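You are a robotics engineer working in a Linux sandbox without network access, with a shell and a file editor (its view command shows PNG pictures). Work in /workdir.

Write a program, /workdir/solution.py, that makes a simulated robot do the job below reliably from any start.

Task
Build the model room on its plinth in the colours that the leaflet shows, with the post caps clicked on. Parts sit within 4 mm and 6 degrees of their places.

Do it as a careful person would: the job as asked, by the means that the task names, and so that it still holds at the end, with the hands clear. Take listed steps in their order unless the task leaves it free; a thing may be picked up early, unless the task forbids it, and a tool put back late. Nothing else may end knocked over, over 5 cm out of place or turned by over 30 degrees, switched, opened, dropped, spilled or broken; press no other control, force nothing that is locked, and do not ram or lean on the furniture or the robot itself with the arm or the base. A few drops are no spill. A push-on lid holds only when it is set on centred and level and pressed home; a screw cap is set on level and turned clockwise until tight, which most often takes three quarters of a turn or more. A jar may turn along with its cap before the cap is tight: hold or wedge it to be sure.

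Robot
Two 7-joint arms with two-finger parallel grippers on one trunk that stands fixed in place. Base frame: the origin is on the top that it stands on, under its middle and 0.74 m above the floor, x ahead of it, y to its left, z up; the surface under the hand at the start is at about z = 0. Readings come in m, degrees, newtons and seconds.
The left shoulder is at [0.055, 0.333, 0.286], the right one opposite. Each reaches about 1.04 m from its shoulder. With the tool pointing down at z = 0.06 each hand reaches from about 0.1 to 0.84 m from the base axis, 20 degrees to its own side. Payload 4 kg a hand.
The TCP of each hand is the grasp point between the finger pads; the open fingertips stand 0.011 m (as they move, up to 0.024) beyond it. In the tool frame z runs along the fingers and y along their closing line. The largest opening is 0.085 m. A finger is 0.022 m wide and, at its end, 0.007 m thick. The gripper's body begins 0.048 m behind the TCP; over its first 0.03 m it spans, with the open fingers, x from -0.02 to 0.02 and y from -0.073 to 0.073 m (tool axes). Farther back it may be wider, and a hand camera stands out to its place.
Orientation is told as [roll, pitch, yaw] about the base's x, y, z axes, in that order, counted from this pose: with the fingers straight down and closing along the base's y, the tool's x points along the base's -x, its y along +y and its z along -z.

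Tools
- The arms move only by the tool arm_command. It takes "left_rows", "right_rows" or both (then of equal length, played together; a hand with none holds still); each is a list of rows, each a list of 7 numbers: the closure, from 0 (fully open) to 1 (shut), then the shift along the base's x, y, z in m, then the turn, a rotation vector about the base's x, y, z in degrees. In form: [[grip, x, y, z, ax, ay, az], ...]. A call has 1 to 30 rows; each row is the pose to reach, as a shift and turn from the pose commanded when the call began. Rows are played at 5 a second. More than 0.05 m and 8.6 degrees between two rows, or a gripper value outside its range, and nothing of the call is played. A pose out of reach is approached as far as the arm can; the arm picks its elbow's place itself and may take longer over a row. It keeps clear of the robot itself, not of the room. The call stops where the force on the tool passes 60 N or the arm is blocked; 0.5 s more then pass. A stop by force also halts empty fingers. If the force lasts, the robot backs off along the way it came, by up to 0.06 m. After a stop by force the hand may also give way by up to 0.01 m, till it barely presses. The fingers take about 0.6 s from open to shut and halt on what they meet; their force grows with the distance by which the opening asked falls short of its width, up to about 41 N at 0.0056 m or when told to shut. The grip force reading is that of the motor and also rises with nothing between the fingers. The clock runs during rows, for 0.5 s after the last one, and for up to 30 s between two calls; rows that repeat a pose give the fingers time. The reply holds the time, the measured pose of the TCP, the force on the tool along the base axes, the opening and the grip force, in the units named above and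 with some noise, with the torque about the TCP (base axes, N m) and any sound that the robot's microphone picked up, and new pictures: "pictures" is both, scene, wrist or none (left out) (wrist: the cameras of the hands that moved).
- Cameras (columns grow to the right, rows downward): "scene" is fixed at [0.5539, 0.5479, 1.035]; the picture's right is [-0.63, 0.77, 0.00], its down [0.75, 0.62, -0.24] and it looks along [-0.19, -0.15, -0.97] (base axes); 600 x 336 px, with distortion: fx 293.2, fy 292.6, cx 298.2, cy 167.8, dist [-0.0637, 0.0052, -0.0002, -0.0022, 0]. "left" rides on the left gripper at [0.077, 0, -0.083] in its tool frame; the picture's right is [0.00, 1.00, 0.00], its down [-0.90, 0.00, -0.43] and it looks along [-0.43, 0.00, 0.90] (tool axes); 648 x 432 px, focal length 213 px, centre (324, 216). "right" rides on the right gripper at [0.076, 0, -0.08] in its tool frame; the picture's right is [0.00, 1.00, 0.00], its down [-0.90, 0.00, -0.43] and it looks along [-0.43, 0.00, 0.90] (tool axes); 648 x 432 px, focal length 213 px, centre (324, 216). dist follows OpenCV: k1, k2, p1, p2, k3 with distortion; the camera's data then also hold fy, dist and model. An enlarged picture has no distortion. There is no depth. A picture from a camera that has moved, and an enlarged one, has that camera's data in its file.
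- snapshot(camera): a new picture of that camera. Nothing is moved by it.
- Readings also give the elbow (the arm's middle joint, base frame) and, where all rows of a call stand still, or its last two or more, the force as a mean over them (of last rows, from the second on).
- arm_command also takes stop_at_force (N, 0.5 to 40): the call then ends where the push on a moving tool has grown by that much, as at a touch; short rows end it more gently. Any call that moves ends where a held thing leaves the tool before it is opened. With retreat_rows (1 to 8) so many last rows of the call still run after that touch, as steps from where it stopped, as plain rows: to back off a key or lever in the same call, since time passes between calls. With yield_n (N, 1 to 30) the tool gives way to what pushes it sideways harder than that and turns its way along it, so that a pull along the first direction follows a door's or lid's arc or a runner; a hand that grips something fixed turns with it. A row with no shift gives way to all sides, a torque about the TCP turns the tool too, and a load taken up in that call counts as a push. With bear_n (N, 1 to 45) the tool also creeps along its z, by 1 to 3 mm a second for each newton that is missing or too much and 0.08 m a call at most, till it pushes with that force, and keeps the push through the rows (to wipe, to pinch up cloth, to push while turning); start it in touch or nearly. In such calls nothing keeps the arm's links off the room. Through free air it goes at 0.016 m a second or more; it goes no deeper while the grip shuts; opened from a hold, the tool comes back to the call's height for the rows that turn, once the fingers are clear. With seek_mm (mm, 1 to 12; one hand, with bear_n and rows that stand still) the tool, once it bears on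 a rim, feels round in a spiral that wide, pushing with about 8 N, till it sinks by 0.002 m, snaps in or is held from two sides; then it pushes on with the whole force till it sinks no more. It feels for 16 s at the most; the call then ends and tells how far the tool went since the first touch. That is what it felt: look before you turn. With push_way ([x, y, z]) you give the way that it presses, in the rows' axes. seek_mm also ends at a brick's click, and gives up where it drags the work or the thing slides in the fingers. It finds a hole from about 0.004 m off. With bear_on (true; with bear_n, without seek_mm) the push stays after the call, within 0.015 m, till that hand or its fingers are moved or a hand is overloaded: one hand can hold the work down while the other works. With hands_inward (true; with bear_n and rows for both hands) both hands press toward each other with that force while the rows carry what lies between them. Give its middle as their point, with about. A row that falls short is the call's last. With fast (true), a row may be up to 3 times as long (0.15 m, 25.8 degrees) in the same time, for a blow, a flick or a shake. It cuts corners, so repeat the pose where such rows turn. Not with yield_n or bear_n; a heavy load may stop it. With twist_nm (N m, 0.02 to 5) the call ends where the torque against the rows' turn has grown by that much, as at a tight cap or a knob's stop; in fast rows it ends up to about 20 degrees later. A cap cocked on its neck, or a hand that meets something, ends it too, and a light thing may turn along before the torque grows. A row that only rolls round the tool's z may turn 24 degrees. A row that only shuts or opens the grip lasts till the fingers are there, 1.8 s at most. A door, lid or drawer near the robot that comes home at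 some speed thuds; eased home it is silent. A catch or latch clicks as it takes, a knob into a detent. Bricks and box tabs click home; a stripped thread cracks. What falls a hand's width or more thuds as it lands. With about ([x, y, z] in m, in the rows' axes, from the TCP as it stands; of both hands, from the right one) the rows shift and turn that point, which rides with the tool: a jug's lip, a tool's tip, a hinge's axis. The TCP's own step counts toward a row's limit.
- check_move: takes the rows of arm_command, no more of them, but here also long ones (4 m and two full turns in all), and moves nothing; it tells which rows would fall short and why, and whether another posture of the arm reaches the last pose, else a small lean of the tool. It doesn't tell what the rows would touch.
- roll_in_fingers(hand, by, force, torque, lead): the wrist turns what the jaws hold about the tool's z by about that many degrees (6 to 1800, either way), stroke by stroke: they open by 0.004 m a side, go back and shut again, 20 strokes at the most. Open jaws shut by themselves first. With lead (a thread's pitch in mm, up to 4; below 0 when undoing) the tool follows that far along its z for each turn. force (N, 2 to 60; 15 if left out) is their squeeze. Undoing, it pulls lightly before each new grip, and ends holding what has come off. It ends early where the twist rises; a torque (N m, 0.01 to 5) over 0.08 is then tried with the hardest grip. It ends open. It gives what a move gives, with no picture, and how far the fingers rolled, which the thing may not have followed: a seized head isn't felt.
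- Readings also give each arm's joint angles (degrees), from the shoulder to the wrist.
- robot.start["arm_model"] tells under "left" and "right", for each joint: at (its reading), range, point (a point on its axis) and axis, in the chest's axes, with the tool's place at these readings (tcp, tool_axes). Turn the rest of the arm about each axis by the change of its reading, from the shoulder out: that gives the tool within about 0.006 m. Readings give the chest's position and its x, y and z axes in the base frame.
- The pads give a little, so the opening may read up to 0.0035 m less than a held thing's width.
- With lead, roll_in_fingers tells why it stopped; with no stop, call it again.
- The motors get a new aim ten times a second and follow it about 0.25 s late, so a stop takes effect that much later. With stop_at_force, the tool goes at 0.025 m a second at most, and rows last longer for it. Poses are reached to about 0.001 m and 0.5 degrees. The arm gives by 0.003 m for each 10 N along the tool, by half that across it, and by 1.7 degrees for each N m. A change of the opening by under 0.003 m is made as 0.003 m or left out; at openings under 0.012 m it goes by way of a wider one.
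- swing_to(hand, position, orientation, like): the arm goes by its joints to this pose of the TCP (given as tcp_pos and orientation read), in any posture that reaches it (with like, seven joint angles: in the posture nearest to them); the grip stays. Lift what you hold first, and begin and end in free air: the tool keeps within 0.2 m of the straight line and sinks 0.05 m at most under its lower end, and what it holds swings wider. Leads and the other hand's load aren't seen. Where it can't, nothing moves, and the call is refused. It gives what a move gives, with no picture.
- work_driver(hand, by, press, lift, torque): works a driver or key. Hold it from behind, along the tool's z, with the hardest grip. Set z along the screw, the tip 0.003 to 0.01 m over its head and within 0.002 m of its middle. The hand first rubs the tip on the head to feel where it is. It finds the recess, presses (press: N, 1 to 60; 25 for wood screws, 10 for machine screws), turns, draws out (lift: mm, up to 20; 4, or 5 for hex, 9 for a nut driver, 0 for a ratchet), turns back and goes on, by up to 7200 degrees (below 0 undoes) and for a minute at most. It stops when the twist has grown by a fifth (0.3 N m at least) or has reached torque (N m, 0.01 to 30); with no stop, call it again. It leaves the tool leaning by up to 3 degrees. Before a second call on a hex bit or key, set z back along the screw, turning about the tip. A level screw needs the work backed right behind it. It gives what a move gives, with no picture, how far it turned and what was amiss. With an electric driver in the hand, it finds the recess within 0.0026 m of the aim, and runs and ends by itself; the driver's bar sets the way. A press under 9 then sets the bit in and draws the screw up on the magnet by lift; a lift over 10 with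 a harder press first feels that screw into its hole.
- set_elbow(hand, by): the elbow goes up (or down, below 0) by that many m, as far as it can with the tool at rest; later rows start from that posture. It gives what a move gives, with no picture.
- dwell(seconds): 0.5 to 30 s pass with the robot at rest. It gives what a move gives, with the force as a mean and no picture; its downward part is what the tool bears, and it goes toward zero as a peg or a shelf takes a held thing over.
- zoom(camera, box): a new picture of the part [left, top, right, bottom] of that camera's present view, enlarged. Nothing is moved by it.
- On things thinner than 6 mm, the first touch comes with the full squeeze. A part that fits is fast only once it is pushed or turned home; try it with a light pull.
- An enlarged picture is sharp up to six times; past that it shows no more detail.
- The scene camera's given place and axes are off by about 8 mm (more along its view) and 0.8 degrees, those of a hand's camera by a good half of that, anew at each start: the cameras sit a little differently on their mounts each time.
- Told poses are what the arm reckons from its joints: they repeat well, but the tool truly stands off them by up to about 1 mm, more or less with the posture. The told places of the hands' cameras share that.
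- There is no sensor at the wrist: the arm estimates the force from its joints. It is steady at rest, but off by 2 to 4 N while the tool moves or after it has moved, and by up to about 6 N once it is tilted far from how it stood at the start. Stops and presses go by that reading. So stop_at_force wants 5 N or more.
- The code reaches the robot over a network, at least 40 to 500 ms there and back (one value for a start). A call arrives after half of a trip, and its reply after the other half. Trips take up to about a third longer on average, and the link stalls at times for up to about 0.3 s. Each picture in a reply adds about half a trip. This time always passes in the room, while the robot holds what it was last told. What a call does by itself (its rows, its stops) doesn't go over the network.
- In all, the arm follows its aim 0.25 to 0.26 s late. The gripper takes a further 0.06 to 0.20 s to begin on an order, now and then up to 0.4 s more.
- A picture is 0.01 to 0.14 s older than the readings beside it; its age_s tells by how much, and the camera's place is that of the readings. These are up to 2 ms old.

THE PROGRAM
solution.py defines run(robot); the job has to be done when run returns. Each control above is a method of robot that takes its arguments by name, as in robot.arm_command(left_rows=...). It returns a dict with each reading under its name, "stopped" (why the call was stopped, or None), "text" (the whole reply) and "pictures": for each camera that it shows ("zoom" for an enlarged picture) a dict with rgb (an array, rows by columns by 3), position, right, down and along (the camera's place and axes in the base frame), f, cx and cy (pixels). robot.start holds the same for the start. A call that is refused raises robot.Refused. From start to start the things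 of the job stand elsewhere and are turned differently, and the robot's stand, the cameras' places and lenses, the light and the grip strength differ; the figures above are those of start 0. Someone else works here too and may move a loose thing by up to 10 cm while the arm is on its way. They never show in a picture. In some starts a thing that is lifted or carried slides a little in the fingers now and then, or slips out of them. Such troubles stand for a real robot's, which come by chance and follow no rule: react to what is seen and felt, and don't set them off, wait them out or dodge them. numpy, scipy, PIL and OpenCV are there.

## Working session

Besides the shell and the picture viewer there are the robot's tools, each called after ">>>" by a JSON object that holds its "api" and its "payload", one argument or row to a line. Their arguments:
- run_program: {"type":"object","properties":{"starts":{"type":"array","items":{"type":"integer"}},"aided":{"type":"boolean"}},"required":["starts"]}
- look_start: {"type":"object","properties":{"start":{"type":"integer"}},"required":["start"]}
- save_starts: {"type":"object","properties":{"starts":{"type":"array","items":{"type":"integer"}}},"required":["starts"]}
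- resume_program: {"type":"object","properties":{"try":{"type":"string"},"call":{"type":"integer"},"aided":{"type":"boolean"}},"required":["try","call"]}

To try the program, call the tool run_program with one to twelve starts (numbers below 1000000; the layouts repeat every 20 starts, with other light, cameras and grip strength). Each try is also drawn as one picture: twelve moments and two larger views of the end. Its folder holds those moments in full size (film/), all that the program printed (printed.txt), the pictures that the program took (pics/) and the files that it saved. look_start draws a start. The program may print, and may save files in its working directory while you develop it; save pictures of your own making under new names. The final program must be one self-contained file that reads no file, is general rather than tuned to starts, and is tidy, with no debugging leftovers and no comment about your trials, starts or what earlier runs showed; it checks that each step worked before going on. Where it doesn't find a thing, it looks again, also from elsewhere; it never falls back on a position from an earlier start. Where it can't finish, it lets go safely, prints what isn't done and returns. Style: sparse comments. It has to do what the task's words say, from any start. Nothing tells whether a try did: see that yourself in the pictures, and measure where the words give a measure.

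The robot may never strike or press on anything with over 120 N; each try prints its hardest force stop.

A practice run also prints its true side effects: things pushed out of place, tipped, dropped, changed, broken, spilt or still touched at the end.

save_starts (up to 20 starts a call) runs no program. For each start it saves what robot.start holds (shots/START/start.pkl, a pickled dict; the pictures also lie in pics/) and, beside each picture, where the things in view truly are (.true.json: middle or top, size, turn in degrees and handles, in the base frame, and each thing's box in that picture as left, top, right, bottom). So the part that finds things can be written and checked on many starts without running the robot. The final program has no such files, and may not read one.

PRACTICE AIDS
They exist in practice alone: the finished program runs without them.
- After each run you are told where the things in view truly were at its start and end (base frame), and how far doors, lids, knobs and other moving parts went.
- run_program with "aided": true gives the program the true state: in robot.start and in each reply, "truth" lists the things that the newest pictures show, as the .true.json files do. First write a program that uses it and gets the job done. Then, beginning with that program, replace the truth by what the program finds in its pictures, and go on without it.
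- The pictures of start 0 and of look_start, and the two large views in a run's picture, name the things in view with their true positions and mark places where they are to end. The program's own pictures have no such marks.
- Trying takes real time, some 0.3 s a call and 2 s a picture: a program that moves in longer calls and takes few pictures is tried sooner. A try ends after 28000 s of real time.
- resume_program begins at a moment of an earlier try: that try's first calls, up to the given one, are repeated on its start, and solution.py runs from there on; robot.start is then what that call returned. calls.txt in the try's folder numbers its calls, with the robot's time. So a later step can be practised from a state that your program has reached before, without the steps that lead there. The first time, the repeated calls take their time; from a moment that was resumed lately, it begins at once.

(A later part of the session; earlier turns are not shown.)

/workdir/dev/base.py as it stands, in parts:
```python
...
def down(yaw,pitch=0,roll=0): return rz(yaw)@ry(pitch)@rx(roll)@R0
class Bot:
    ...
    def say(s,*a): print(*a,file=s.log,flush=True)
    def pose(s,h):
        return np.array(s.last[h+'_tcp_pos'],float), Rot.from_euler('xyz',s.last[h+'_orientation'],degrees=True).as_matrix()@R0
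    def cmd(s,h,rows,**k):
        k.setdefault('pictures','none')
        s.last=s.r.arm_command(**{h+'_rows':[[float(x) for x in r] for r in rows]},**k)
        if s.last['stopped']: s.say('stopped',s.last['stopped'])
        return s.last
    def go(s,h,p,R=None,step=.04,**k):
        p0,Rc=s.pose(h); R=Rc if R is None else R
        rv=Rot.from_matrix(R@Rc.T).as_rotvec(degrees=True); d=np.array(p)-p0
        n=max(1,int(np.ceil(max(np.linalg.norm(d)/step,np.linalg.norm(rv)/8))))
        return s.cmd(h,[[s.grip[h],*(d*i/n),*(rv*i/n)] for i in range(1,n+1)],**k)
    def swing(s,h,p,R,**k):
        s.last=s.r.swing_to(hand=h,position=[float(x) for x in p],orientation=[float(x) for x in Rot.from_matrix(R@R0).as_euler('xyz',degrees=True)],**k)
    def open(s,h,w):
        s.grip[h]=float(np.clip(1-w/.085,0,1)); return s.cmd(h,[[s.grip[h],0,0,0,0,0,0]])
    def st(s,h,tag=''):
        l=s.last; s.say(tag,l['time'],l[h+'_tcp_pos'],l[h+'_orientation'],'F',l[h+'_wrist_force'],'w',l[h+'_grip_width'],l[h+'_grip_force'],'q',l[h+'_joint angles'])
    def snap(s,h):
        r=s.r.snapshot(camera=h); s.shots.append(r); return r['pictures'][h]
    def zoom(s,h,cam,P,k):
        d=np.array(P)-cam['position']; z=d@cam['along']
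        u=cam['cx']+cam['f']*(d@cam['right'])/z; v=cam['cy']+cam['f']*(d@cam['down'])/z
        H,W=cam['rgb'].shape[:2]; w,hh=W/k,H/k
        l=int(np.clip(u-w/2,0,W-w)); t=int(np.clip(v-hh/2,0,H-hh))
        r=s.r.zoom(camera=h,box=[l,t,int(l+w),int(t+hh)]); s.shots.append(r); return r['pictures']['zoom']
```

>>> {"api": "run_program", "payload": {
  "starts": [4],
  "aided": true
}}

```text
start 4: the program ran to its end; ended at 35 s after 32 calls; force stops 0; side effects: model post is still touched; picture: runs/005_start4/film.png
truly, at the start (base frame, m): model plinth middle [0.366, 0.36, 0.011], turned -138.0 degrees; grooved post middle [0.28, 0.536, 0.085], turned 90.0 degrees; grooved post middle [0.28, 0.59, 0.085], turned 90.0 degrees; grooved post middle [0.28, 0.644, 0.085], turned 90.0 degrees; green dado panel middle [0.403, 0.077, 0.029], turned 85.0 degrees; blue dado panel middle [0.447, 0.073, 0.029], turned 85.0 degrees; dado rail middle [0.395, 0.59, 0.015], turned 90.0 degrees; dado rail middle [0.44, 0.59, 0.015], turned 90.0 degrees; yellow window wall middle [0.272, 0.088, 0.042], turned 85.0 degrees; pink clock wall middle [0.359, 0.08, 0.042], turned 85.0 degrees; post cap middle [0.34, 0.534, 0.017], turned 90.0 degrees; post cap middle [0.34, 0.59, 0.017], turned 90.0 degrees; post cap middle [0.34, 0.646, 0.017], turned 90.0 degrees; grey window wall middle [0.316, 0.084, 0.042], turned 85.0 degrees; wall panel rack middle [0.359, 0.08, 0.01], turned 85.0 degrees; post rack middle [0.355, 0.59, 0.014], turned 90.0 degrees
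truly, at the end (base frame, m): model plinth middle [0.366, 0.36, 0.011], turned -138.0 degrees; grooved post middle [0.28, 0.535, 0.085], turned 90.0 degrees; grooved post middle [0.279, 0.589, 0.085], turned 90.0 degrees; grooved post middle [0.4, 0.251, 0.272], turned 2.0 degrees; green dado panel middle [0.403, 0.077, 0.029], turned 85.0 degrees; blue dado panel middle [0.447, 0.073, 0.029], turned 85.0 degrees; dado rail middle [0.394, 0.59, 0.015], turned 90.0 degrees; dado rail middle [0.439, 0.59, 0.015], turned 90.0 degrees; yellow window wall middle [0.272, 0.088, 0.042], turned 85.0 degrees; pink clock wall middle [0.359, 0.08, 0.042], turned 85.0 degrees; post cap middle [0.34, 0.533, 0.017], turned 90.0 degrees; post cap middle [0.339, 0.589, 0.017], turned 90.0 degrees; post cap middle [0.339, 0.645, 0.017], turned 90.0 degrees; grey window wall middle [0.316, 0.084, 0.042], turned 85.0 degrees; wall panel rack middle [0.359, 0.08, 0.01], turned 85.0 degrees; pump barrel middle [0.19, -0.1, 0.048], turned 90.0 degrees
```

```bash
cd /workdir; ls runs/005_start4 runs/005_start4/pics | grep -v json | tr '\n' ' '; cut -c1-330 runs/005_start4/log.txt | grep -v "^right_\|^chest"; cat > dev/sheet.py <<'E'
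import cv2,glob,sys,numpy as np
def sheet(files,out,cols=3,w=648):
    ims=[]
    for f in files:
        im=cv2.imread(f); im=cv2.resize(im,(w,w*2//3),interpolation=cv2.INTER_AREA)
        cv2.putText(im,f.split('/')[-1][:-4],(5,18),0,0.55,(0,0,255),2); ims.append(im)
    while len(ims)%cols: ims.append(np.zeros_like(ims[0]))
    cv2.imwrite(out,np.vstack([np.hstack(ims[i:i+cols]) for i in range(0,len(ims),cols)]))
if __name__=='__main__':
    d=sys.argv[1]; cols=int(sys.argv[2]); w=int(sys.argv[3])
    fs=[]
    for a in sys.argv[4:]:
        if '-' in a:
            lo,hi=map(int,a.split('-')); r=range(lo,hi+1)
        else: r=[int(a)]
        for i in r: fs+=sorted(glob.glob(f'/workdir/runs/{d}/pics/{i:03d}_*.png'))
    sheet(fs,'/workdir/dev/a.png',cols,w)
E
```

```text
runs/005_start4: calls.txt film film.png log.txt pics printed.txt shots.pkl solution.py  runs/005_start4/pics: 000_left.png 000_right.png 000_scene.png 002_left.png 003_zoom.png 006_left.png 007_zoom.png 008_zoom.png 009_zoom.png 012_left.png 013_zoom.png 014_zoom.png 020_left.png 021_zoom.png 022_zoom.png 028_right.png 029_zoom.png 030_zoom.png 032_right.png 033_zoom.png 036_right.png 037_zoom.png dict_keys(['stopped', 'text', 'time', 'left_tcp_pos', 'left_orientation', 'left_wrist_force', 'left_wrist_torque', 'left_grip_width', 'left_grip_force', 'left_joint angles', 'left_elbow', 'right_tcp_pos', 'right_orientation', 'right_wrist_force', 'right_wrist_torque', 'right_grip_width', 'right_grip_force', 'right_joint angles',
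 2.1 [0.4195, 0.3594, 0.2601] [0.2, 19.8, 0.1] F [0.6, 2.4, 0.1] w 0.0853 0.0 q [8.5, 24.7, 18.1, 88.1, -4.2, 88.0, -169.8]
time: 2.1
left_tcp_pos: [0.4195, 0.3594, 0.2601]
left_orientation: [0.2, 19.8, 0.1]
left_wrist_force: [0.6, 2.4, 0.1]
left_wrist_torque: [-0.27, 0.1, -0.03]
left_grip_width: 0.0853
left_grip_force: 0.0
left_joint angles: [8.5, 24.7, 18.1, 88.1, -4.2, 88.0, -169.8]
left_elbow: [0.2371, 0.309, 0.6671]
left joints allow a turn about the tool's z of: [360.0, -10.0]
 5.4 [0.3799, 0.5911, 0.2202] [-0.3, 0.1, -90.2] F [-0.1, -2.2, -0.3] w 0.0853 0.1 q [-44.4, 19.6, -7.0, 99.6, 3.0, 61.1, -53.4]
 9.5 [0.2698, 0.6443, 0.2001] [-0.1, 0.2, -179.8] F [-0.5, -1.8, -0.3] w 0.0853 0.0 q [-74.8, 18.3, -23.4, 107.8, 8.5, 55.5, 47.4]
 11.6 [0.2835, 0.6451, 0.1622] [2.7, 0.5, 179.9] F [-2.1, -1.8, 48.8] w 0.0867 2.6 q [-73.2, 24.1, -22.8, 107.9, 8.9, 51.8, 46.6]
gripped 13.5 [0.2813, 0.6445, 0.1435] [0.0, -0.2, -179.9] F [1.2, -2.1, 9.6] w 0.022 30.0 q [-70.6, 24.4, -21.0, 111.6, 12.1, 46.2, 42.8]
time: 13.5
left_tcp_pos: [0.2813, 0.6445, 0.1435]
left_orientation: [0.0, -0.2, -179.9]
left_wrist_force: [1.2, -2.1, 9.6]
left_mean force: [0.17, -2.44, 19.13]
left_wrist_torque: [0.0, -0.04, -0.13]
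left_grip_width: 0.022
left_grip_force: 30.0
left_joint angles: [-70.6, 24.4, -21.0, 111.6, 12.1, 46.2, 42.8]
left_elbow: [0.112, 0.4941, 0.6699]
left joints allow a turn about the tool's z of: [190.0, -300.0]
lifted 15.0 [0.2788, 0.6436, 0.1868] [0.0, -0.2, -179.9] F [-1.4, -1.3, -0.4] w 0.022 29.4 q [-72.0, 20.0, -22.0, 108.1, 9.4, 53.7, 45.5]
 20.4 [0.4, 0.251, 0.3293] [0.2, 0.2, -179.7] F [-0.5, 1.0, 0.4] w 0.022 30.3 q [-32.5, 10.5, -53.5, 95.3, 8.4, 78.3, -22.5]
 25.0 [0.4009, -0.0506, 0.33] [0.4, -60.1, 89.5] F [-0.4, 0.3, 1.7] w 0.0853 0.0 q [-26.9, 94.4, -138.8, 116.0, 73.9, 75.2, 175.3]
 29.1 [0.4002, 0.249, 0.3303] [0.1, -0.1, -90.5] F [-0.3, -1.0, -0.8] w 0.022 29.8 q [-19.5, 8.1, -37.5, 95.2, 5.0, 78.2, -108.3]
 34.5 [0.4006, 0.2503, 0.3302] [0.1, 0.2, 91.5] F [2.3, 0.5, -0.7] w 0.022 29.3 q [-44.6, 18.8, -75.9, 94.6, 18.2, 81.1, 55.0]
```

```bash
cd /workdir; python3 dev/sheet.py 005_start4 3 648 3 7-9 13 14 20-22 28-30 32 33 37
```

```text
(no output)
```

View /workdir/dev/a.png

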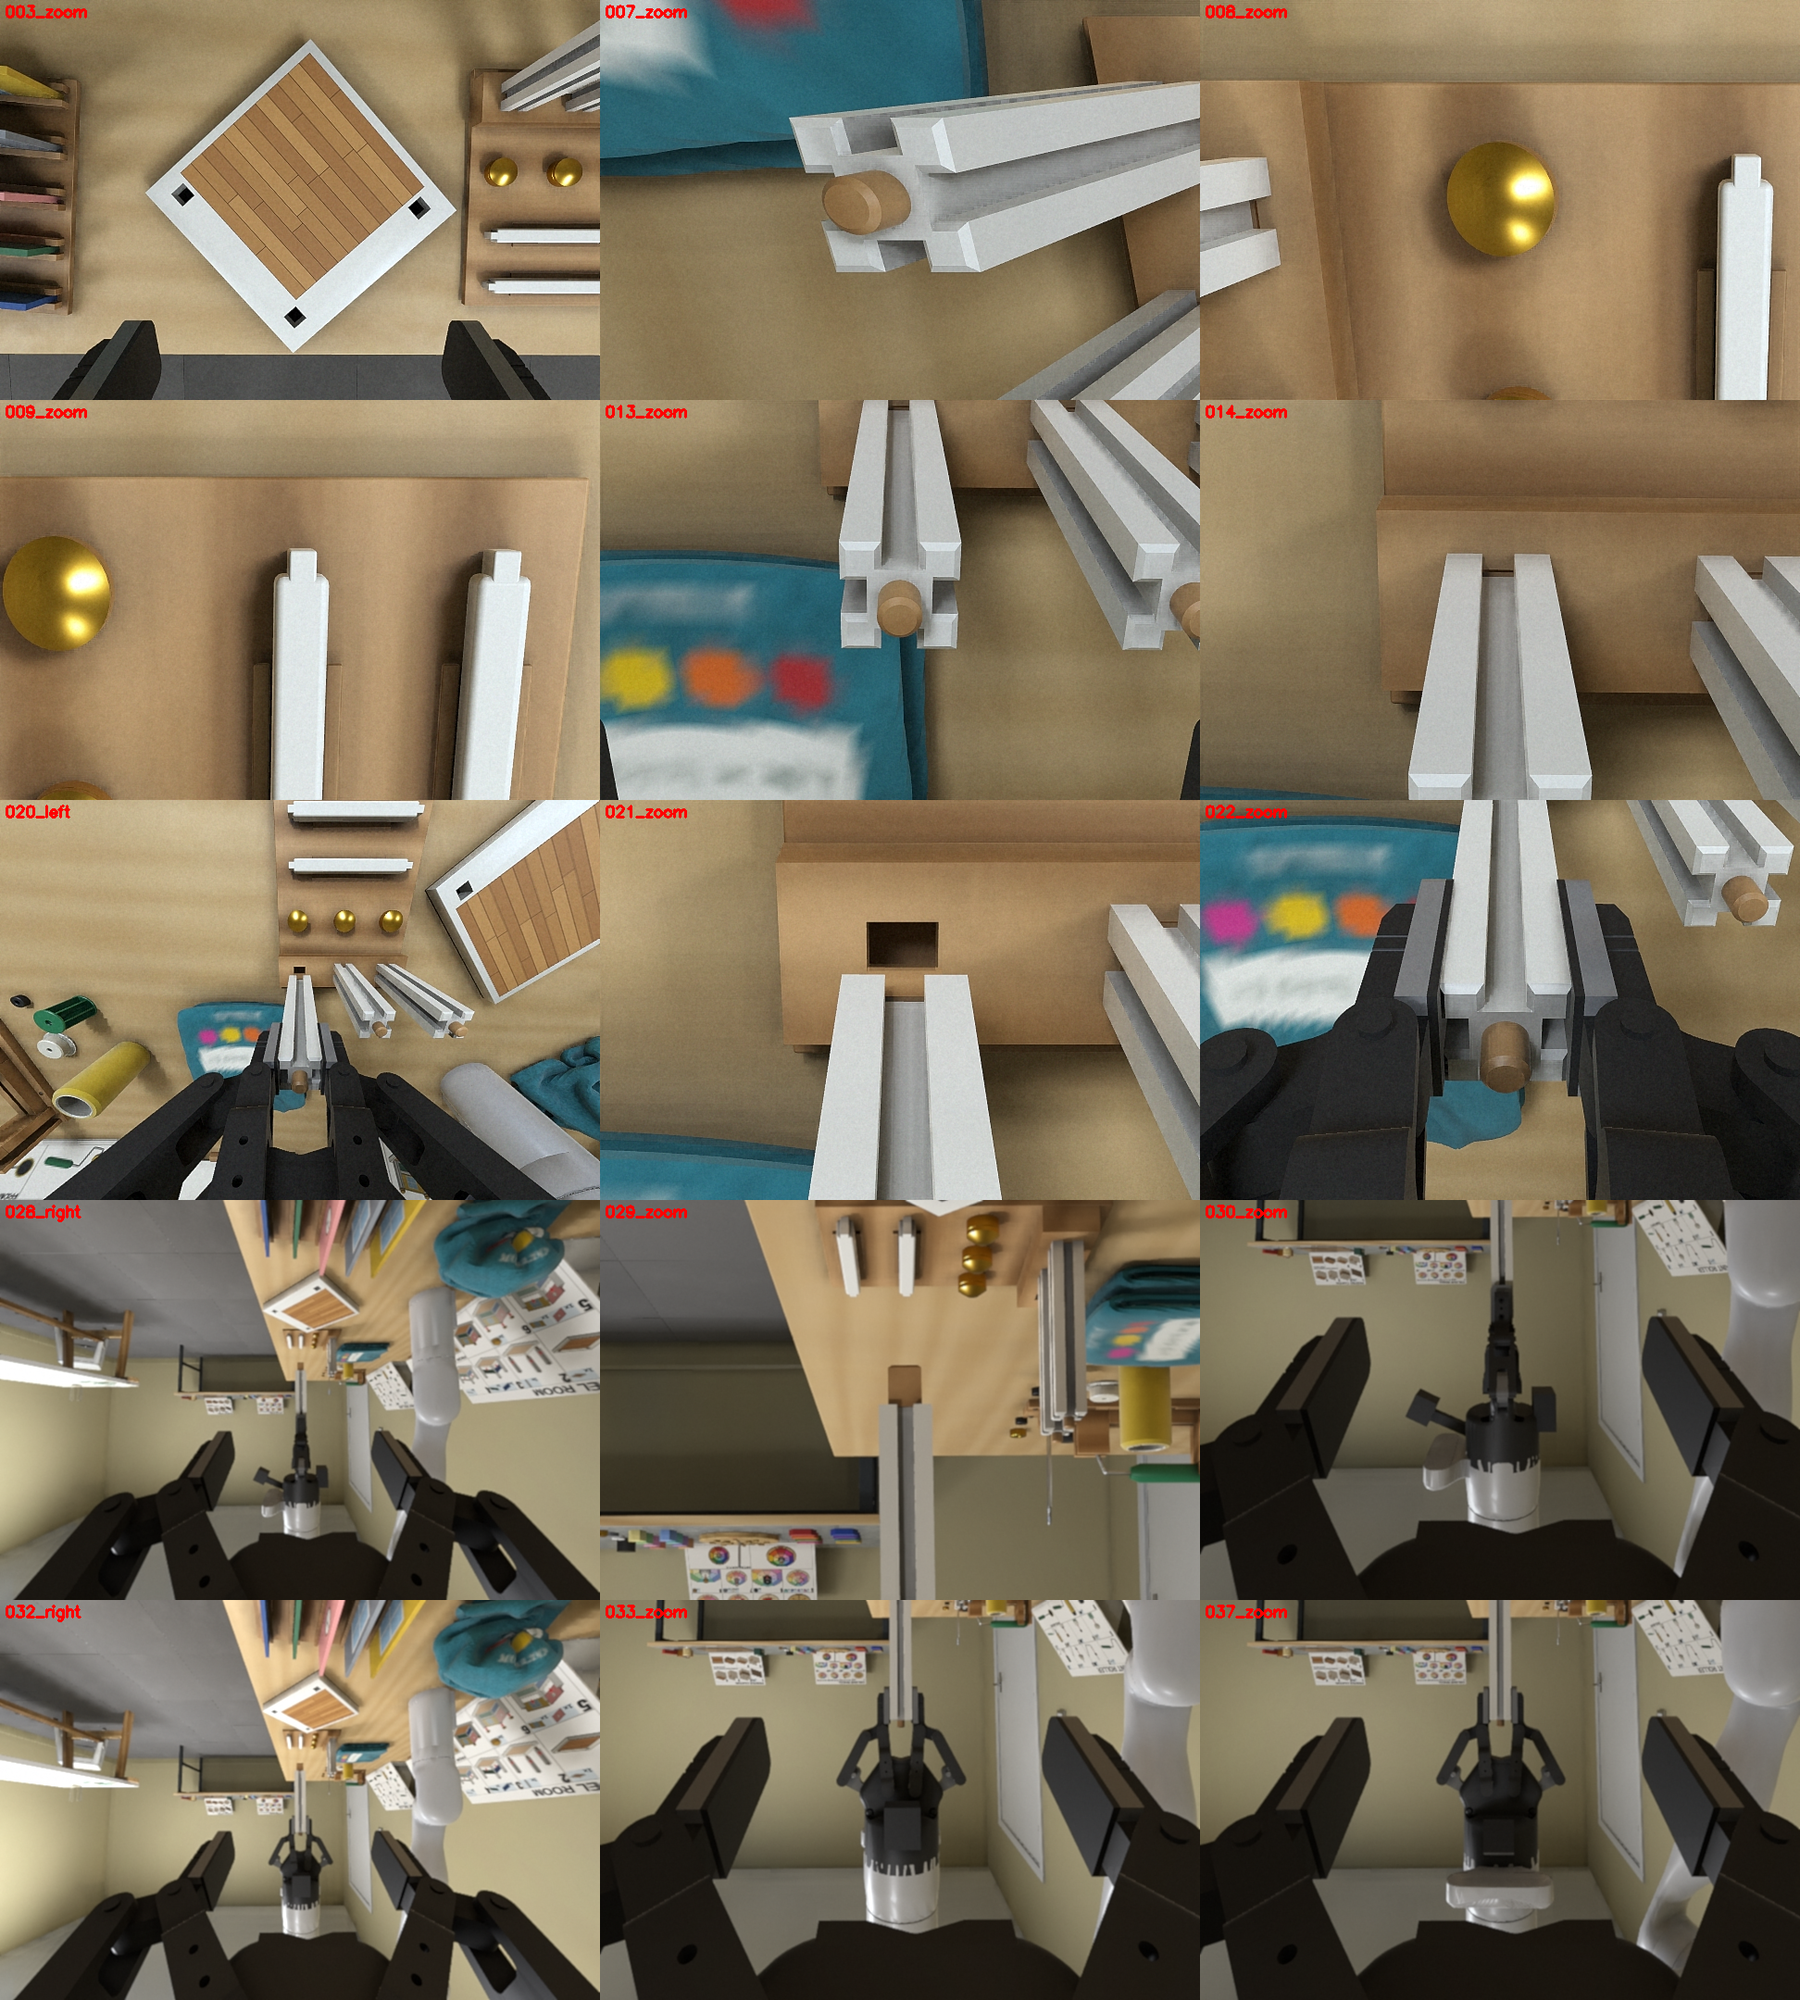

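```bash
cd /workdir; cat > dev/rect.py <<'E'
import cv2,json,numpy as np,glob
def load(run,i):
    f=glob.glob(f'/workdir/runs/{run}/pics/{i:03d}_*.png')[0]
    c=json.load(open(f[:-4]+'.json')); c={k:(np.array(v) if isinstance(v,list) else v) for k,v in c.items()}
    c['bgr']=cv2.imread(f); return c
def rect(c,O,U,V,ur,vr,s,grid=10,gain=1):
    "O origin; U right; V up; ranges in mm; s px/mm"
    O,U,V=map(lambda a:np.array(a,float),(O,U,V))
    u=np.arange(ur[0]*s,ur[1]*s)/s; v=np.arange(vr[1]*s,vr[0]*s,-1)/s
    P=O+u[None,:,None]*U/1e3+v[:,None,None]*V/1e3-c['position']
    z=P@c['along']; x=c['cx']+c['f']*(P@c['right'])/z-.5; y=c['cy']+c['f']*(P@c['down'])/z-.5
    im=cv2.remap(c['bgr'],x.astype('f4'),y.astype('f4'),cv2.INTER_CUBIC)
    im=(255*(im/255.)**(1/gain)).astype('u1')
    ov=im.copy()
    for g in range(int(np.ceil(ur[0]/grid))*grid,ur[1],grid):
        X=int((g-ur[0])*s); cv2.line(ov,(X,0),(X,im.shape[0]),(255,0,0),1); cv2.putText(im,str(g),(X+2,12),0,.38,(0,0,255),1)
    for g in range(int(np.ceil(vr[0]/grid))*grid,vr[1],grid):
        Y=int((vr[1]-g)*s); cv2.line(ov,(0,Y),(im.shape[1],Y),(255,0,0),1); cv2.putText(im,str(g),(2,Y-2),0,.38,(0,0,255),1)
    return cv2.addWeighted(im,.7,ov,.3,0)
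def hs(*ims):
    H=max(i.shape[0] for i in ims); return np.hstack([np.pad(i,((0,H-i.shape[0]),(0,4),(0,0))) for i in ims])
E
cd dev; python3 - <<'E'
from rect import *
r='005_start4'
a=np.radians(-138); U=[np.cos(a),np.sin(a),0]; V=[-np.sin(a),np.cos(a),0]
i1=rect(load(r,3),[.366,.36,.022],U,V,(-105,105),(-105,105),4)
i2=rect(load(r,13),[.28,.644,.153],[1,0,0],[0,1,0],(-18,18),(-18,18),14,2)
i3=rect(load(r,9),[.395,.59,.022],[1,0,0],[0,1,0],(-15,15),(40,75),14,2)
cv2.imwrite('a.png',hs(i1,i2,i3))
i1=rect(load(r,30),[.40,.251,.3293],[1,0,0],[0,0,1],(-110,130),(-40,230),3,10,1.8)
i2=rect(load(r,33),[.40,.249,.3293],[1,0,0],[0,0,1],(-90,90),(-40,230),3,10,1.8)
i3=rect(load(r,29),[.40,.24,.3293],[1,0,0],[0,0,1],(-20,20),(-145,-95),10,2,1.2)
cv2.imwrite('b.png',hs(i1,i2,i3))
E
```

```text
(no output)
```

View /workdir/dev/a.png

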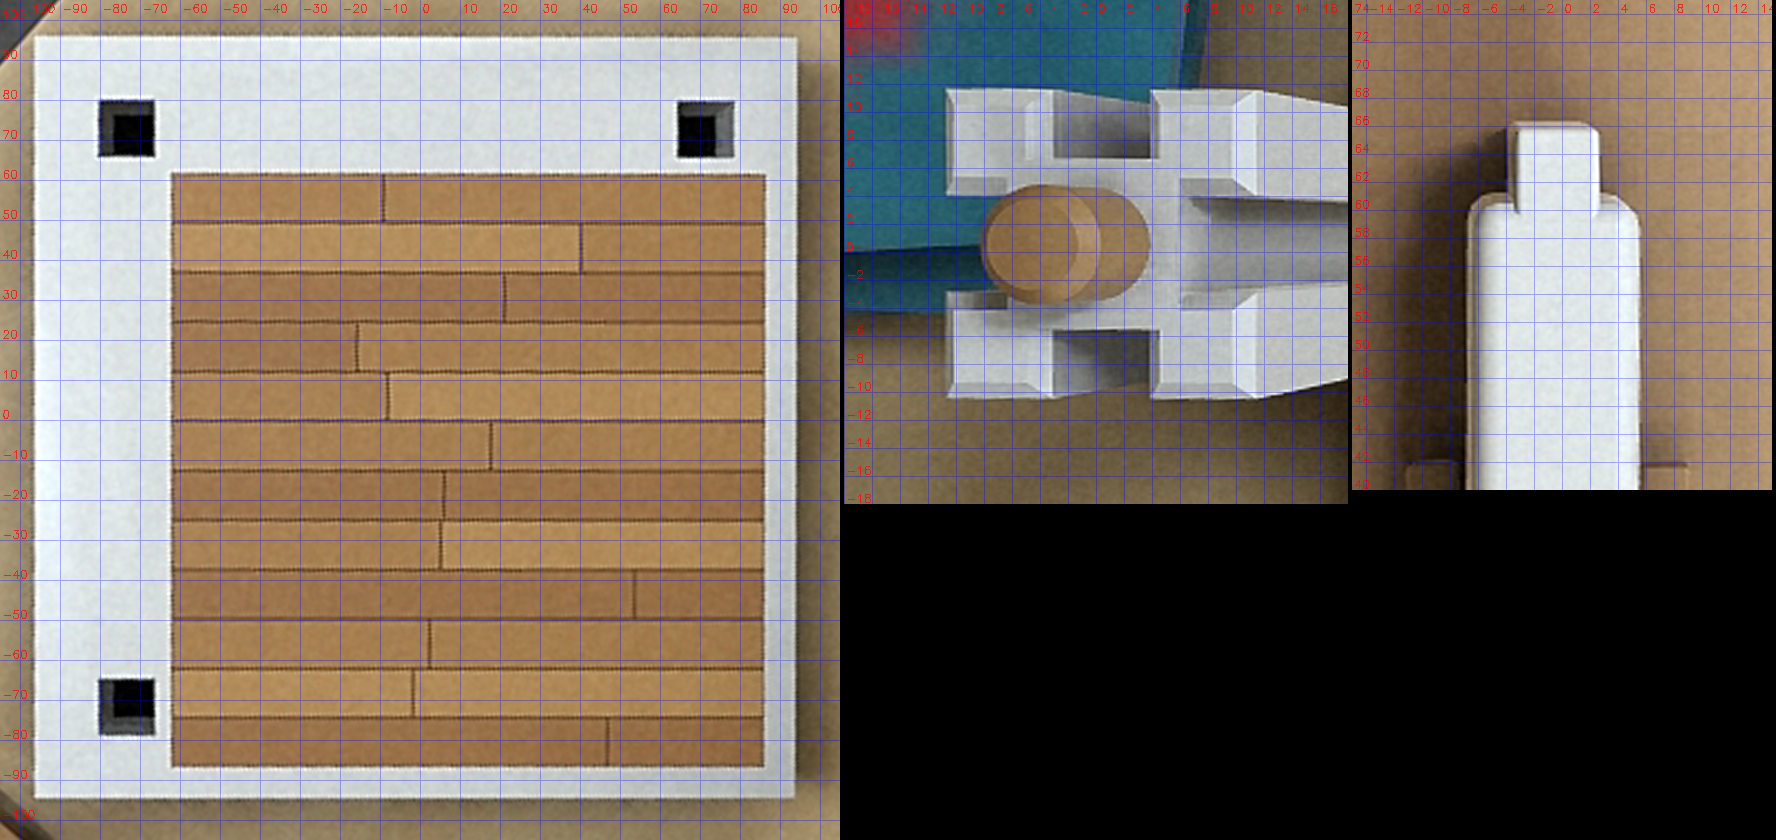

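View /workdir/dev/b.png

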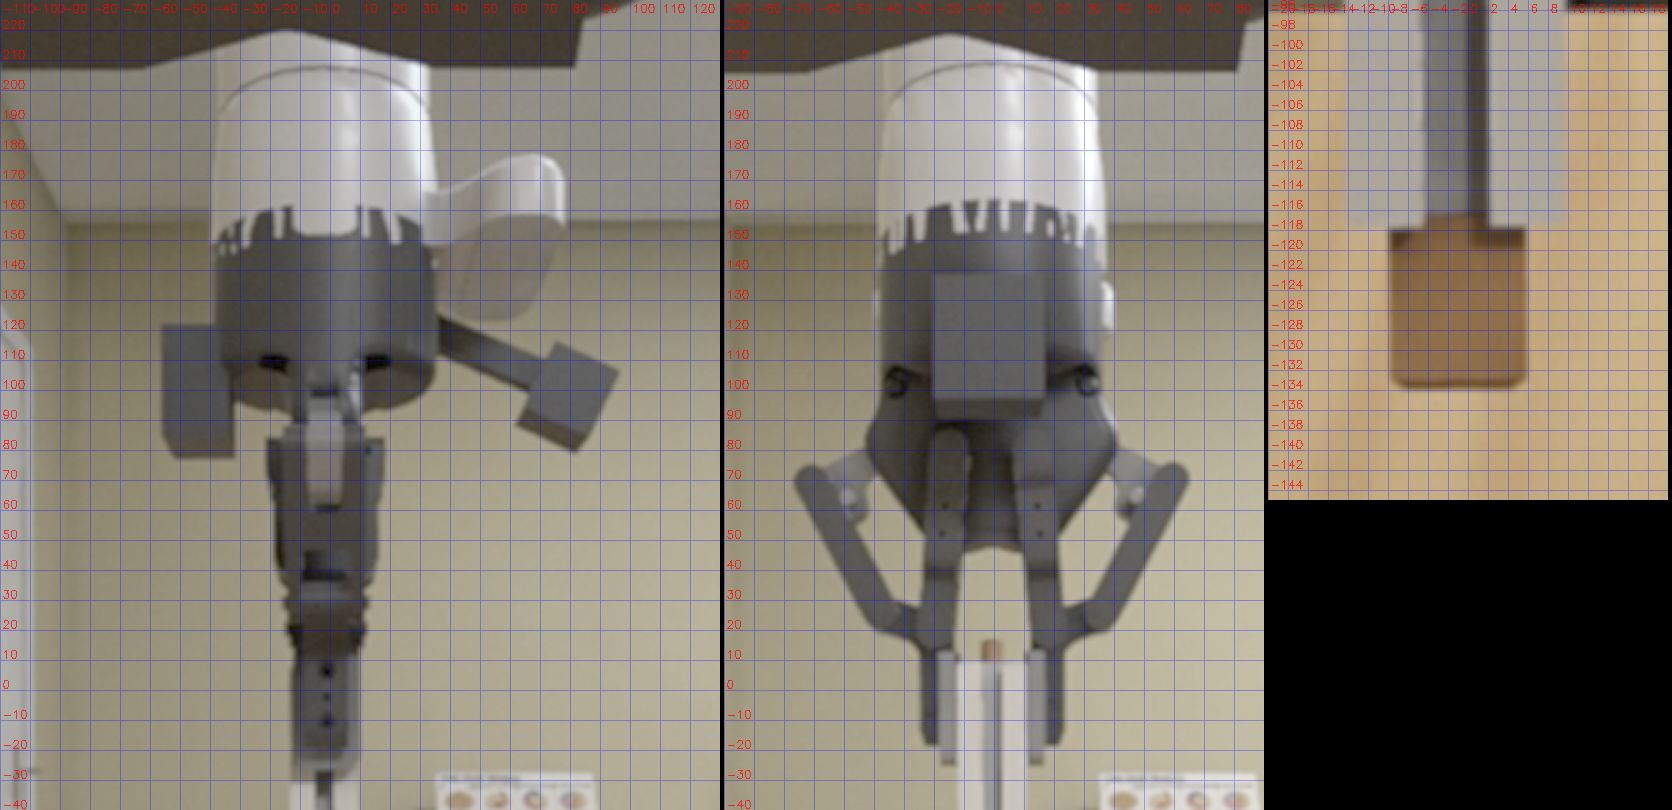

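```bash
cd /workdir
cat dev/base.py > solution.py; cat >> solution.py <<'E'
def run(robot):
    b=Bot(robot); h='left'
    # panels from both sides
    b.go(h,[.40,.25,.28],down(-60)); b.go(h,[.33,.09,.16],down(-90,0)); b.st(h)
    c=b.snap(h); b.zoom(h,c,[.36,.10,.03],2); b.zoom(h,c,[.425,.14,.02],5)
    b.go(h,[.33,.09,.2]); b.go(h,[.5,.08,.15],down(-180,-25)); b.st(h)
    c=b.snap(h); b.zoom(h,c,[.40,.08,.04],2)
    b.go(h,[.4,.08,.25],down(-100,0)); b.go(h,[.28,.08,.16],down(-30,-20)); b.st(h)
    c=b.snap(h); b.zoom(h,c,[.30,.08,.04],2)
    b.go(h,[.38,.3,.3],down(-90)); b.go(h,[.42,.6,.3],down(-180)); 
    b.open(h,.036)
    b.go(h,[.34,.59,.1],down(-180)); b.st(h)
    for i in range(4):
        b.go(h,[.34,.59,.1],down(-180)); b.st(h,'iter')
    c=b.snap(h); b.zoom(h,c,[.34,.59,.017],6)
    b.go(h,[.34,.59,.034],stop_at_force=8); b.st(h,'low')
    b.open(h,0); b.st(h,'cap')
    b.go(h,[.34,.59,.06]); b.st(h,'cap up')
    c=b.snap(h); b.zoom(h,c,[.34,.59,.043],4);  b.zoom(h,c,[.34,.59,.01],6)
    b.go(h,[.45,.59,.25]); b.go(h,[.42,.12,.35],down(-90)); b.st(h)
    b.go('right',[.42,0.0,.29],down(90,-50)); b.st('right')
    b.go(h,[.42,.08,.35],down(-90,-20)); b.st(h)
    c=b.snap('right'); b.zoom('right',c,b.pose(h)[0]+b.pose(h)[1][:,2]*.017,6)
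    b.go(h,[.42,.10,.35],down(-90,-80)); b.st(h)
    c=b.snap('right'); b.zoom('right',c,b.pose(h)[0]+b.pose(h)[1][:,2]*.017,6)
    b.go(h,[.42,.12,.35],down(-90,0)); b.st(h)
    c=b.snap('right'); b.zoom('right',c,b.pose(h)[0]+b.pose(h)[1][:,2]*.017,6)
    b.go('right',[.42,-.2,.33],down(60,0)); b.st('right')
    b.go(h,[.43,.22,.2]); b.go(h,[.43,.22,.027]); b.open(h,.04); b.go(h,[.43,.22,.1]); b.open(h,0)
    # drag the plinth
    b.go(h,[.366,.36,.1]); b.go(h,[.366,.36,.035],stop_at_force=15); b.st(h,'on plinth')
    b.cmd(h,[[1,-.01*i,0,0,0,0,0] for i in range(1,11)],bear_n=20); b.st(h,'dragged'); b.say(b.last['text'])
    b.go(h,[.3,.36,.25])
    b.snap(h)
    pickle.dump(b.shots,open('shots.pkl','wb'))
E
```

```text
(no output)
```

>>> {"api": "run_program", "payload": {
  "starts": [4],
  "aided": true
}}

```text
start 4: the program ran to its end; ended at 75 s after 52 calls; force stops 0; side effects: none; picture: runs/006_start4/film.png
truly, at the start (base frame, m): model plinth middle [0.366, 0.36, 0.011], turned -138.0 degrees; grooved post middle [0.28, 0.536, 0.085], turned 90.0 degrees; grooved post middle [0.28, 0.59, 0.085], turned 90.0 degrees; grooved post middle [0.28, 0.644, 0.085], turned 90.0 degrees; green dado panel middle [0.403, 0.077, 0.029], turned 85.0 degrees; blue dado panel middle [0.447, 0.073, 0.029], turned 85.0 degrees; dado rail middle [0.395, 0.59, 0.015], turned 90.0 degrees; dado rail middle [0.44, 0.59, 0.015], turned 90.0 degrees; yellow window wall middle [0.272, 0.088, 0.042], turned 85.0 degrees; pink clock wall middle [0.359, 0.08, 0.042], turned 85.0 degrees; post cap middle [0.34, 0.534, 0.017], turned 90.0 degrees; post cap middle [0.34, 0.59, 0.017], turned 90.0 degrees; post cap middle [0.34, 0.646, 0.017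], turned 90.0 degrees; grey window wall middle [0.316, 0.084, 0.042], turned 85.0 degrees; wall panel rack middle [0.359, 0.08, 0.01], turned 85.0 degrees; post rack middle [0.355, 0.59, 0.014], turned 90.0 degrees
truly, at the end (base frame, m): model plinth middle [0.304, 0.359, 0.011], turned -138.0 degrees; grooved post middle [0.28, 0.536, 0.085], turned 90.0 degrees; grooved post middle [0.28, 0.59, 0.085], turned 90.0 degrees; grooved post middle [0.28, 0.644, 0.085], turned 90.0 degrees; green dado panel middle [0.403, 0.077, 0.029], turned 85.0 degrees; blue dado panel middle [0.447, 0.073, 0.029], turned 85.0 degrees; dado rail middle [0.395, 0.59, 0.015], turned 90.0 degrees; dado rail middle [0.44, 0.59, 0.015], turned 90.0 degrees; yellow window wall middle [0.272, 0.088, 0.042], turned 85.0 degrees; pink clock wall middle [0.359, 0.08, 0.042], turned 85.0 degrees; post cap middle [0.34, 0.534, 0.017], turned 90.0 degrees; post cap middle [0.34, 0.59, 0.017], turned 90.0 degrees; post cap middle [0.34, 0.646, 0.017], turned 90.0 degrees; post rack middle [0.355, 0.59, 0.014], turned 90.0 degrees; grey window wall middle [0.316, 0.084, 0.042], turned 85.0 degrees; plunger knob middle [0.227, -0.18, 0.013], turned 90.0 degrees
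```

```bash
cd /workdir; cut -c1-260 runs/006_start4/log.txt | grep -v "^right_\|^chest\|^left_[jegto]"; ls runs/006_start4/pics | grep png | tr '\n' ' '
```

```text
 5.1 [0.3439, 0.1122, 0.1731] [-0.6, -5.2, -84.9] F [10.6, 30.8, 8.6] w 0.0853 0.1 q [22.5, 15.7, -13.5, 116.8, -1.0, 45.1, -129.8]
 10.3 [0.4907, 0.0704, 0.1455] [1.6, -19.3, 177.2] F [-1.3, 0.5, -1.1] w 0.0853 0.1 q [8.8, 52.3, -36.3, 67.5, 16.0, 82.9, -38.7]
stopped stopped in row 10 (right hand): the arm was blocked (hand on the other arm); the commanded pose is now the measured one
 20.8 [0.325, 0.0826, 0.1912] [-4.2, -13.5, -41.4] F [3.1, 1.0, -1.6] w 0.0853 0.0 q [62.1, 7.9, 26.3, 125.1, -15.2, 35.6, -163.1]
 30.5 [0.3397, 0.5897, 0.1001] [0.0, 0.1, 179.8] F [1.5, -1.0, 0.9] w 0.0355 0.1 q [-32.9, 27.3, 13.7, 116.2, -10.3, 37.6, 53.6]
iter 31.3 [0.3403, 0.5905, 0.1004] [-0.1, 0.1, -179.7] F [0.3, -3.0, -0.9] w 0.0355 0.1 q [-32.8, 27.3, 13.9, 116.0, -10.4, 37.7, 53.2]
iter 32.1 [0.3401, 0.5894, 0.1001] [0.0, 0.0, -179.7] F [-0.4, -1.5, -1.1] w 0.0355 0.1 q [-32.7, 27.3, 13.9, 116.1, -10.4, 37.6, 53.1]
iter 32.8 [0.3396, 0.5907, 0.0997] [-0.1, 0.1, 179.8] F [0.4, -0.5, 0.7] w 0.0355 0.1 q [-33.0, 27.4, 13.7, 116.1, -10.3, 37.6, 53.7]
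iter 33.6 [0.3406, 0.5898, 0.1006] [0.0, -0.5, 179.8] F [-0.2, -1.3, 0.2] w 0.0355 0.1 q [-32.3, 27.5, 14.1, 115.7, -9.9, 38.3, 52.9]
stopped stopped in row 2 (left hand): the force on the tool changed by as much as was asked; the commanded pose now lies on the row's line, as far along as the tool got
low 36.0 [0.3402, 0.59, 0.0694] [0.0, -0.6, 179.8] F [0.9, -1.2, 0.2] w 0.0355 0.1 q [-33.5, 31.4, 12.6, 117.2, -11.3, 32.9, 54.1]
cap 37.2 [0.3402, 0.59, 0.0694] [0.0, -0.6, 179.8] F [0.4, -0.7, -0.3] w 0.0 24.8 q [-33.5, 31.4, 12.6, 117.2, -11.3, 32.9, 54.1]
cap up 38.0 [0.3404, 0.5904, 0.0687] [-0.1, -1.3, 180.0] F [2.2, -3.2, 19.8] w 0.0 24.5 q [-32.8, 31.8, 13.2, 116.7, -10.8, 33.5, 53.2]
 44.2 [0.4192, 0.119, 0.3499] [0.0, 0.4, -90.2] F [-1.5, 1.1, -0.8] w 0.0 24.1 q [64.8, 17.3, 47.8, 82.9, -12.4, 85.5, -107.1]
 49.0 [0.4198, -0.0003, 0.2897] [-0.1, -50.0, 89.8] F [-0.5, 1.0, 1.5] w 0.0853 0.1 q [-20.9, 87.3, -127.3, 110.4, 77.0, 73.7, 174.8]
 50.2 [0.4205, 0.0797, 0.3499] [0.0, -19.8, -89.8] F [0.4, 0.6, -3.5] w 0.0 23.9 q [57.5, 12.7, 45.3, 90.9, -29.1, 76.9, -97.5]
 52.6 [0.42, 0.1007, 0.3503] [1.0, -80.4, -90.9] F [5.2, -3.1, -2.6] w 0.0 24.2 q [15.4, 30.2, 37.7, 119.7, -79.3, 106.5, -29.4]
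 55.6 [0.4195, 0.1199, 0.3499] [0.0, -0.1, -89.8] F [-0.2, -0.9, 0.5] w 0.0 24.8 q [62.0, 16.5, 44.0, 83.1, -11.4, 85.0, -108.4]
 58.8 [0.4201, -0.1998, 0.3293] [0.3, -0.1, 60.2] F [-1.1, 0.1, -1.4] w 0.0853 0.0 q [-25.0, 56.2, -114.3, 89.5, 53.5, 110.0, 161.5]
stopped stopped in row 2 (left hand): the force on the tool changed by as much as was asked; the commanded pose now lies on the row's line, as far along as the tool got
on plinth 70.9 [0.3648, 0.3594, 0.0459] [-0.3, 0.2, -89.9] F [-0.8, -0.6, 1.1] w 0.0 24.4 q [15.0, 31.0, 27.4, 132.5, -35.3, 23.7, -48.2]
dragged 73.1 [0.302, 0.3592, 0.0458] [0.9, 0.1, -89.8] F [7.6, -3.4, 19.8] w 0.0 19.8 q [7.1, 26.3, 18.7, 144.5, -41.1, 12.6, -40.1]
time: 73.1
left_wrist_force: [7.6, -3.4, 19.8]
left_wrist_torque: [-0.01, -0.24, 0.06]
left hand out of reach, approached as far as the arm can: row 8 (row 8: joint 4 at its end (1 is at the shoulder); short by 0.009 m and 0.0 degrees)
left joints allow a turn about the tool's z of: [340.0, -140.0]
stops so far: 1
000_left.png 000_right.png 000_scene.png 004_left.png 005_zoom.png 006_zoom.png 010_left.png 011_zoom.png 015_left.png 016_zoom.png 027_left.png 028_zoom.png 033_left.png 034_zoom.png 035_zoom.png 042_right.png 043_zoom.png 045_right.png 046_zoom.png 049_right.png 050_zoom.png 064_left.png 
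```

```bash
cd /workdir; python3 dev/sheet.py 006_start4 3 600 5 6 11 16 28 33
```

```text
(no output)
```

View /workdir/dev/a.png

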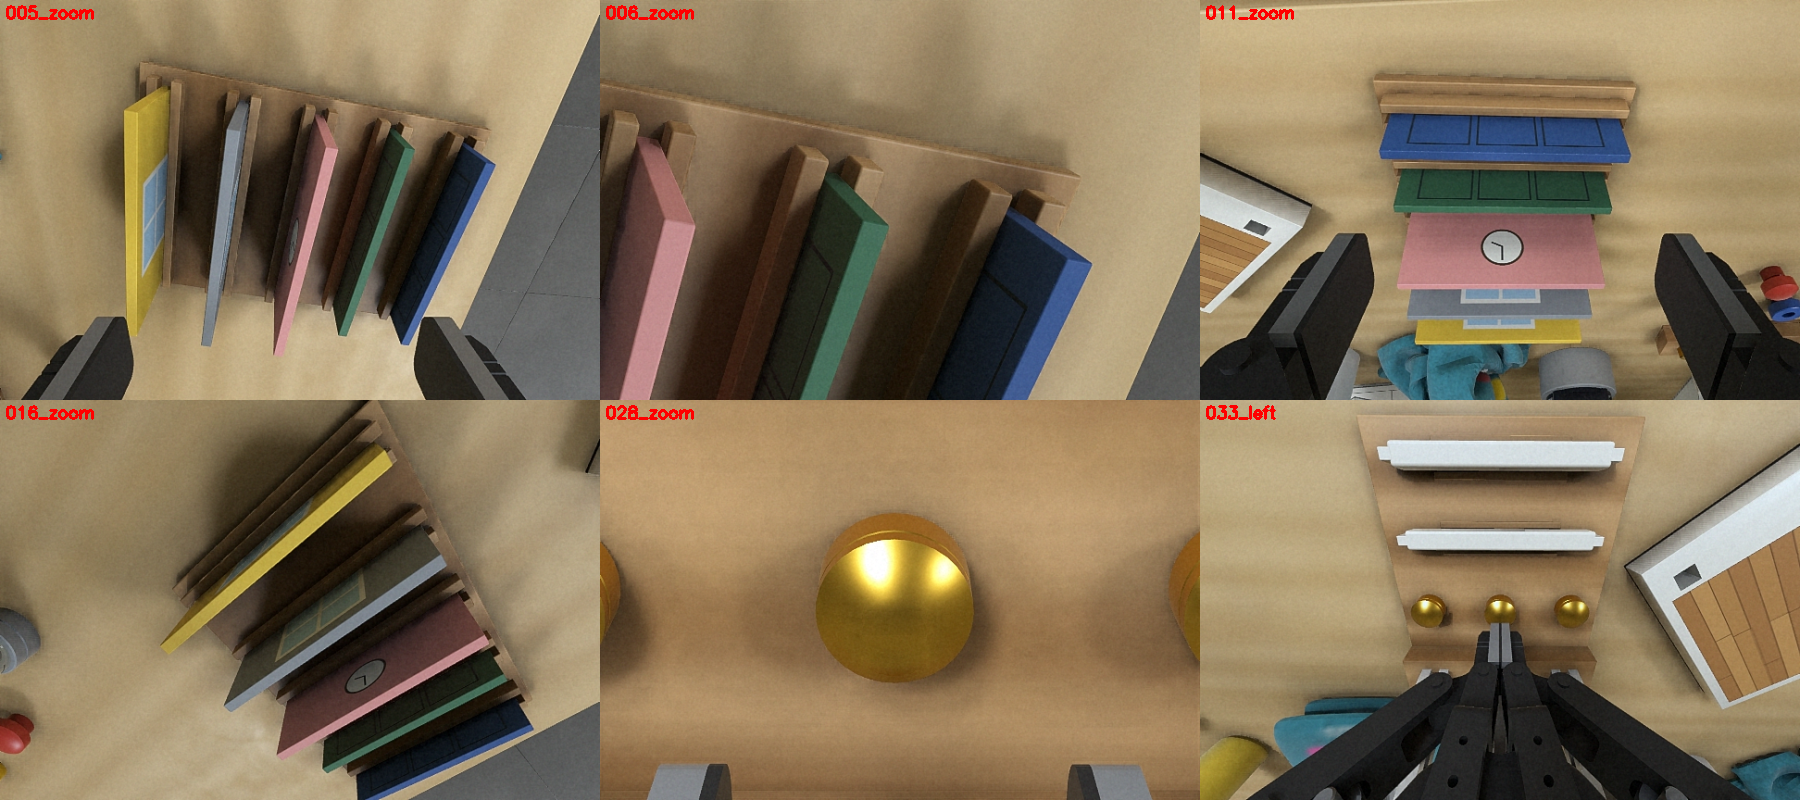

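```bash
cd /workdir
cat dev/base.py > solution.py; cat >> solution.py <<'E'
def run(robot):
    b=Bot(robot); h='left'
    b.go('right',[.42,-.25,.33],down(0,0))
    T=np.array([.42,.25,.2]); R=down(-120)
    def e(tag,T=T):
        p,Rm=b.pose(h)
        b.say(tag,np.round((p-T)*1e3,1),np.round(Rot.from_matrix(Rm@R.T).as_rotvec(degrees=True),1),b.last[h+'_joint angles'],b.last[h+'_wrist_force'])
    b.go(h,T,R); e('arrive')
    for i in range(2): b.last=robot.dwell(seconds=1); e('dwell')
    for i in range(2): b.cmd(h,[[0,0,0,0,0,0,0]]*2); e('zero')
    for i in range(6): b.cmd(h,[[0,.0003,0,0,0,0,0]]); e('x+.3',T+[.0003*(i+1),0,0])
    for i in range(3): b.cmd(h,[[0,-.0006,0,0,0,0,0]]); e('x-.6',T+[.0018-.0006*(i+1),0,0])
    for i in range(8): b.cmd(h,[[0,0,0,-.003,0,0,0]]); e('down3',T+[0,0,-.003*(i+1)])
    for i in range(3):
        b.cmd(h,[[0,0,0,.024,0,0,0]]); e('up')
        b.cmd(h,[[0,0,0,-.004*k,0,0,0] for k in range(1,7)]); e('down24',T+[0,0,-.024])
    for i in range(2):
        b.cmd(h,[[0,0,0,.024,0,0,0]]); e('up')
        b.cmd(h,[[0,0,0,-.001*k,0,0,0] for k in range(1,25)]); e('slow24',T+[0,0,-.024])
    b.go(h,[.38,.55,.3],down(-90)); b.go(h,[.34,.646,.25],down(-90)); b.open(h,.036)
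    b.go(h,[.34,.646,.25],down(-270+10)); b.st(h)
    b.go(h,[.40,.646,.25],down(-180)); b.go(h,[.40,.646,.25],down(-90)); b.go(h,[.40,.646,.25],down(0)); b.st(h)
    b.go(h,[.34,.646,.25],down(-180,25)); b.st(h)
    b.go(h,[.40,.646,.2],down(-180,-25)); b.go(h,[.34,.646,.033],down(-180,-25),stop_at_force=8); b.st(h,'low')
    b.open(h,0); b.st(h,'cap')
    b.go(h,[.345,.646,.06]); b.st(h,'cap up')
    c=b.snap(h); b.zoom(h,c,[.34,.646,.043],4);  b.zoom(h,c,[.34,.646,.01],6)
    b.go(h,[.45,.59,.25]); b.go(h,[.42,.16,.35],down(-90,-25)); b.st(h)
    b.go('right',[.42,0.0,.29],down(90,-50)); b.st('right')
    c=b.snap('right'); b.zoom('right',c,b.pose(h)[0]+b.pose(h)[1][:,2]*.017,6)
    b.go(h,[.42,.10,.35],down(-90,-80)); b.st(h)
    c=b.snap('right'); b.zoom('right',c,b.pose(h)[0]+b.pose(h)[1][:,2]*.017,6)
    pickle.dump(b.shots,open('shots.pkl','wb'))
E
```

```text
(no output)
```

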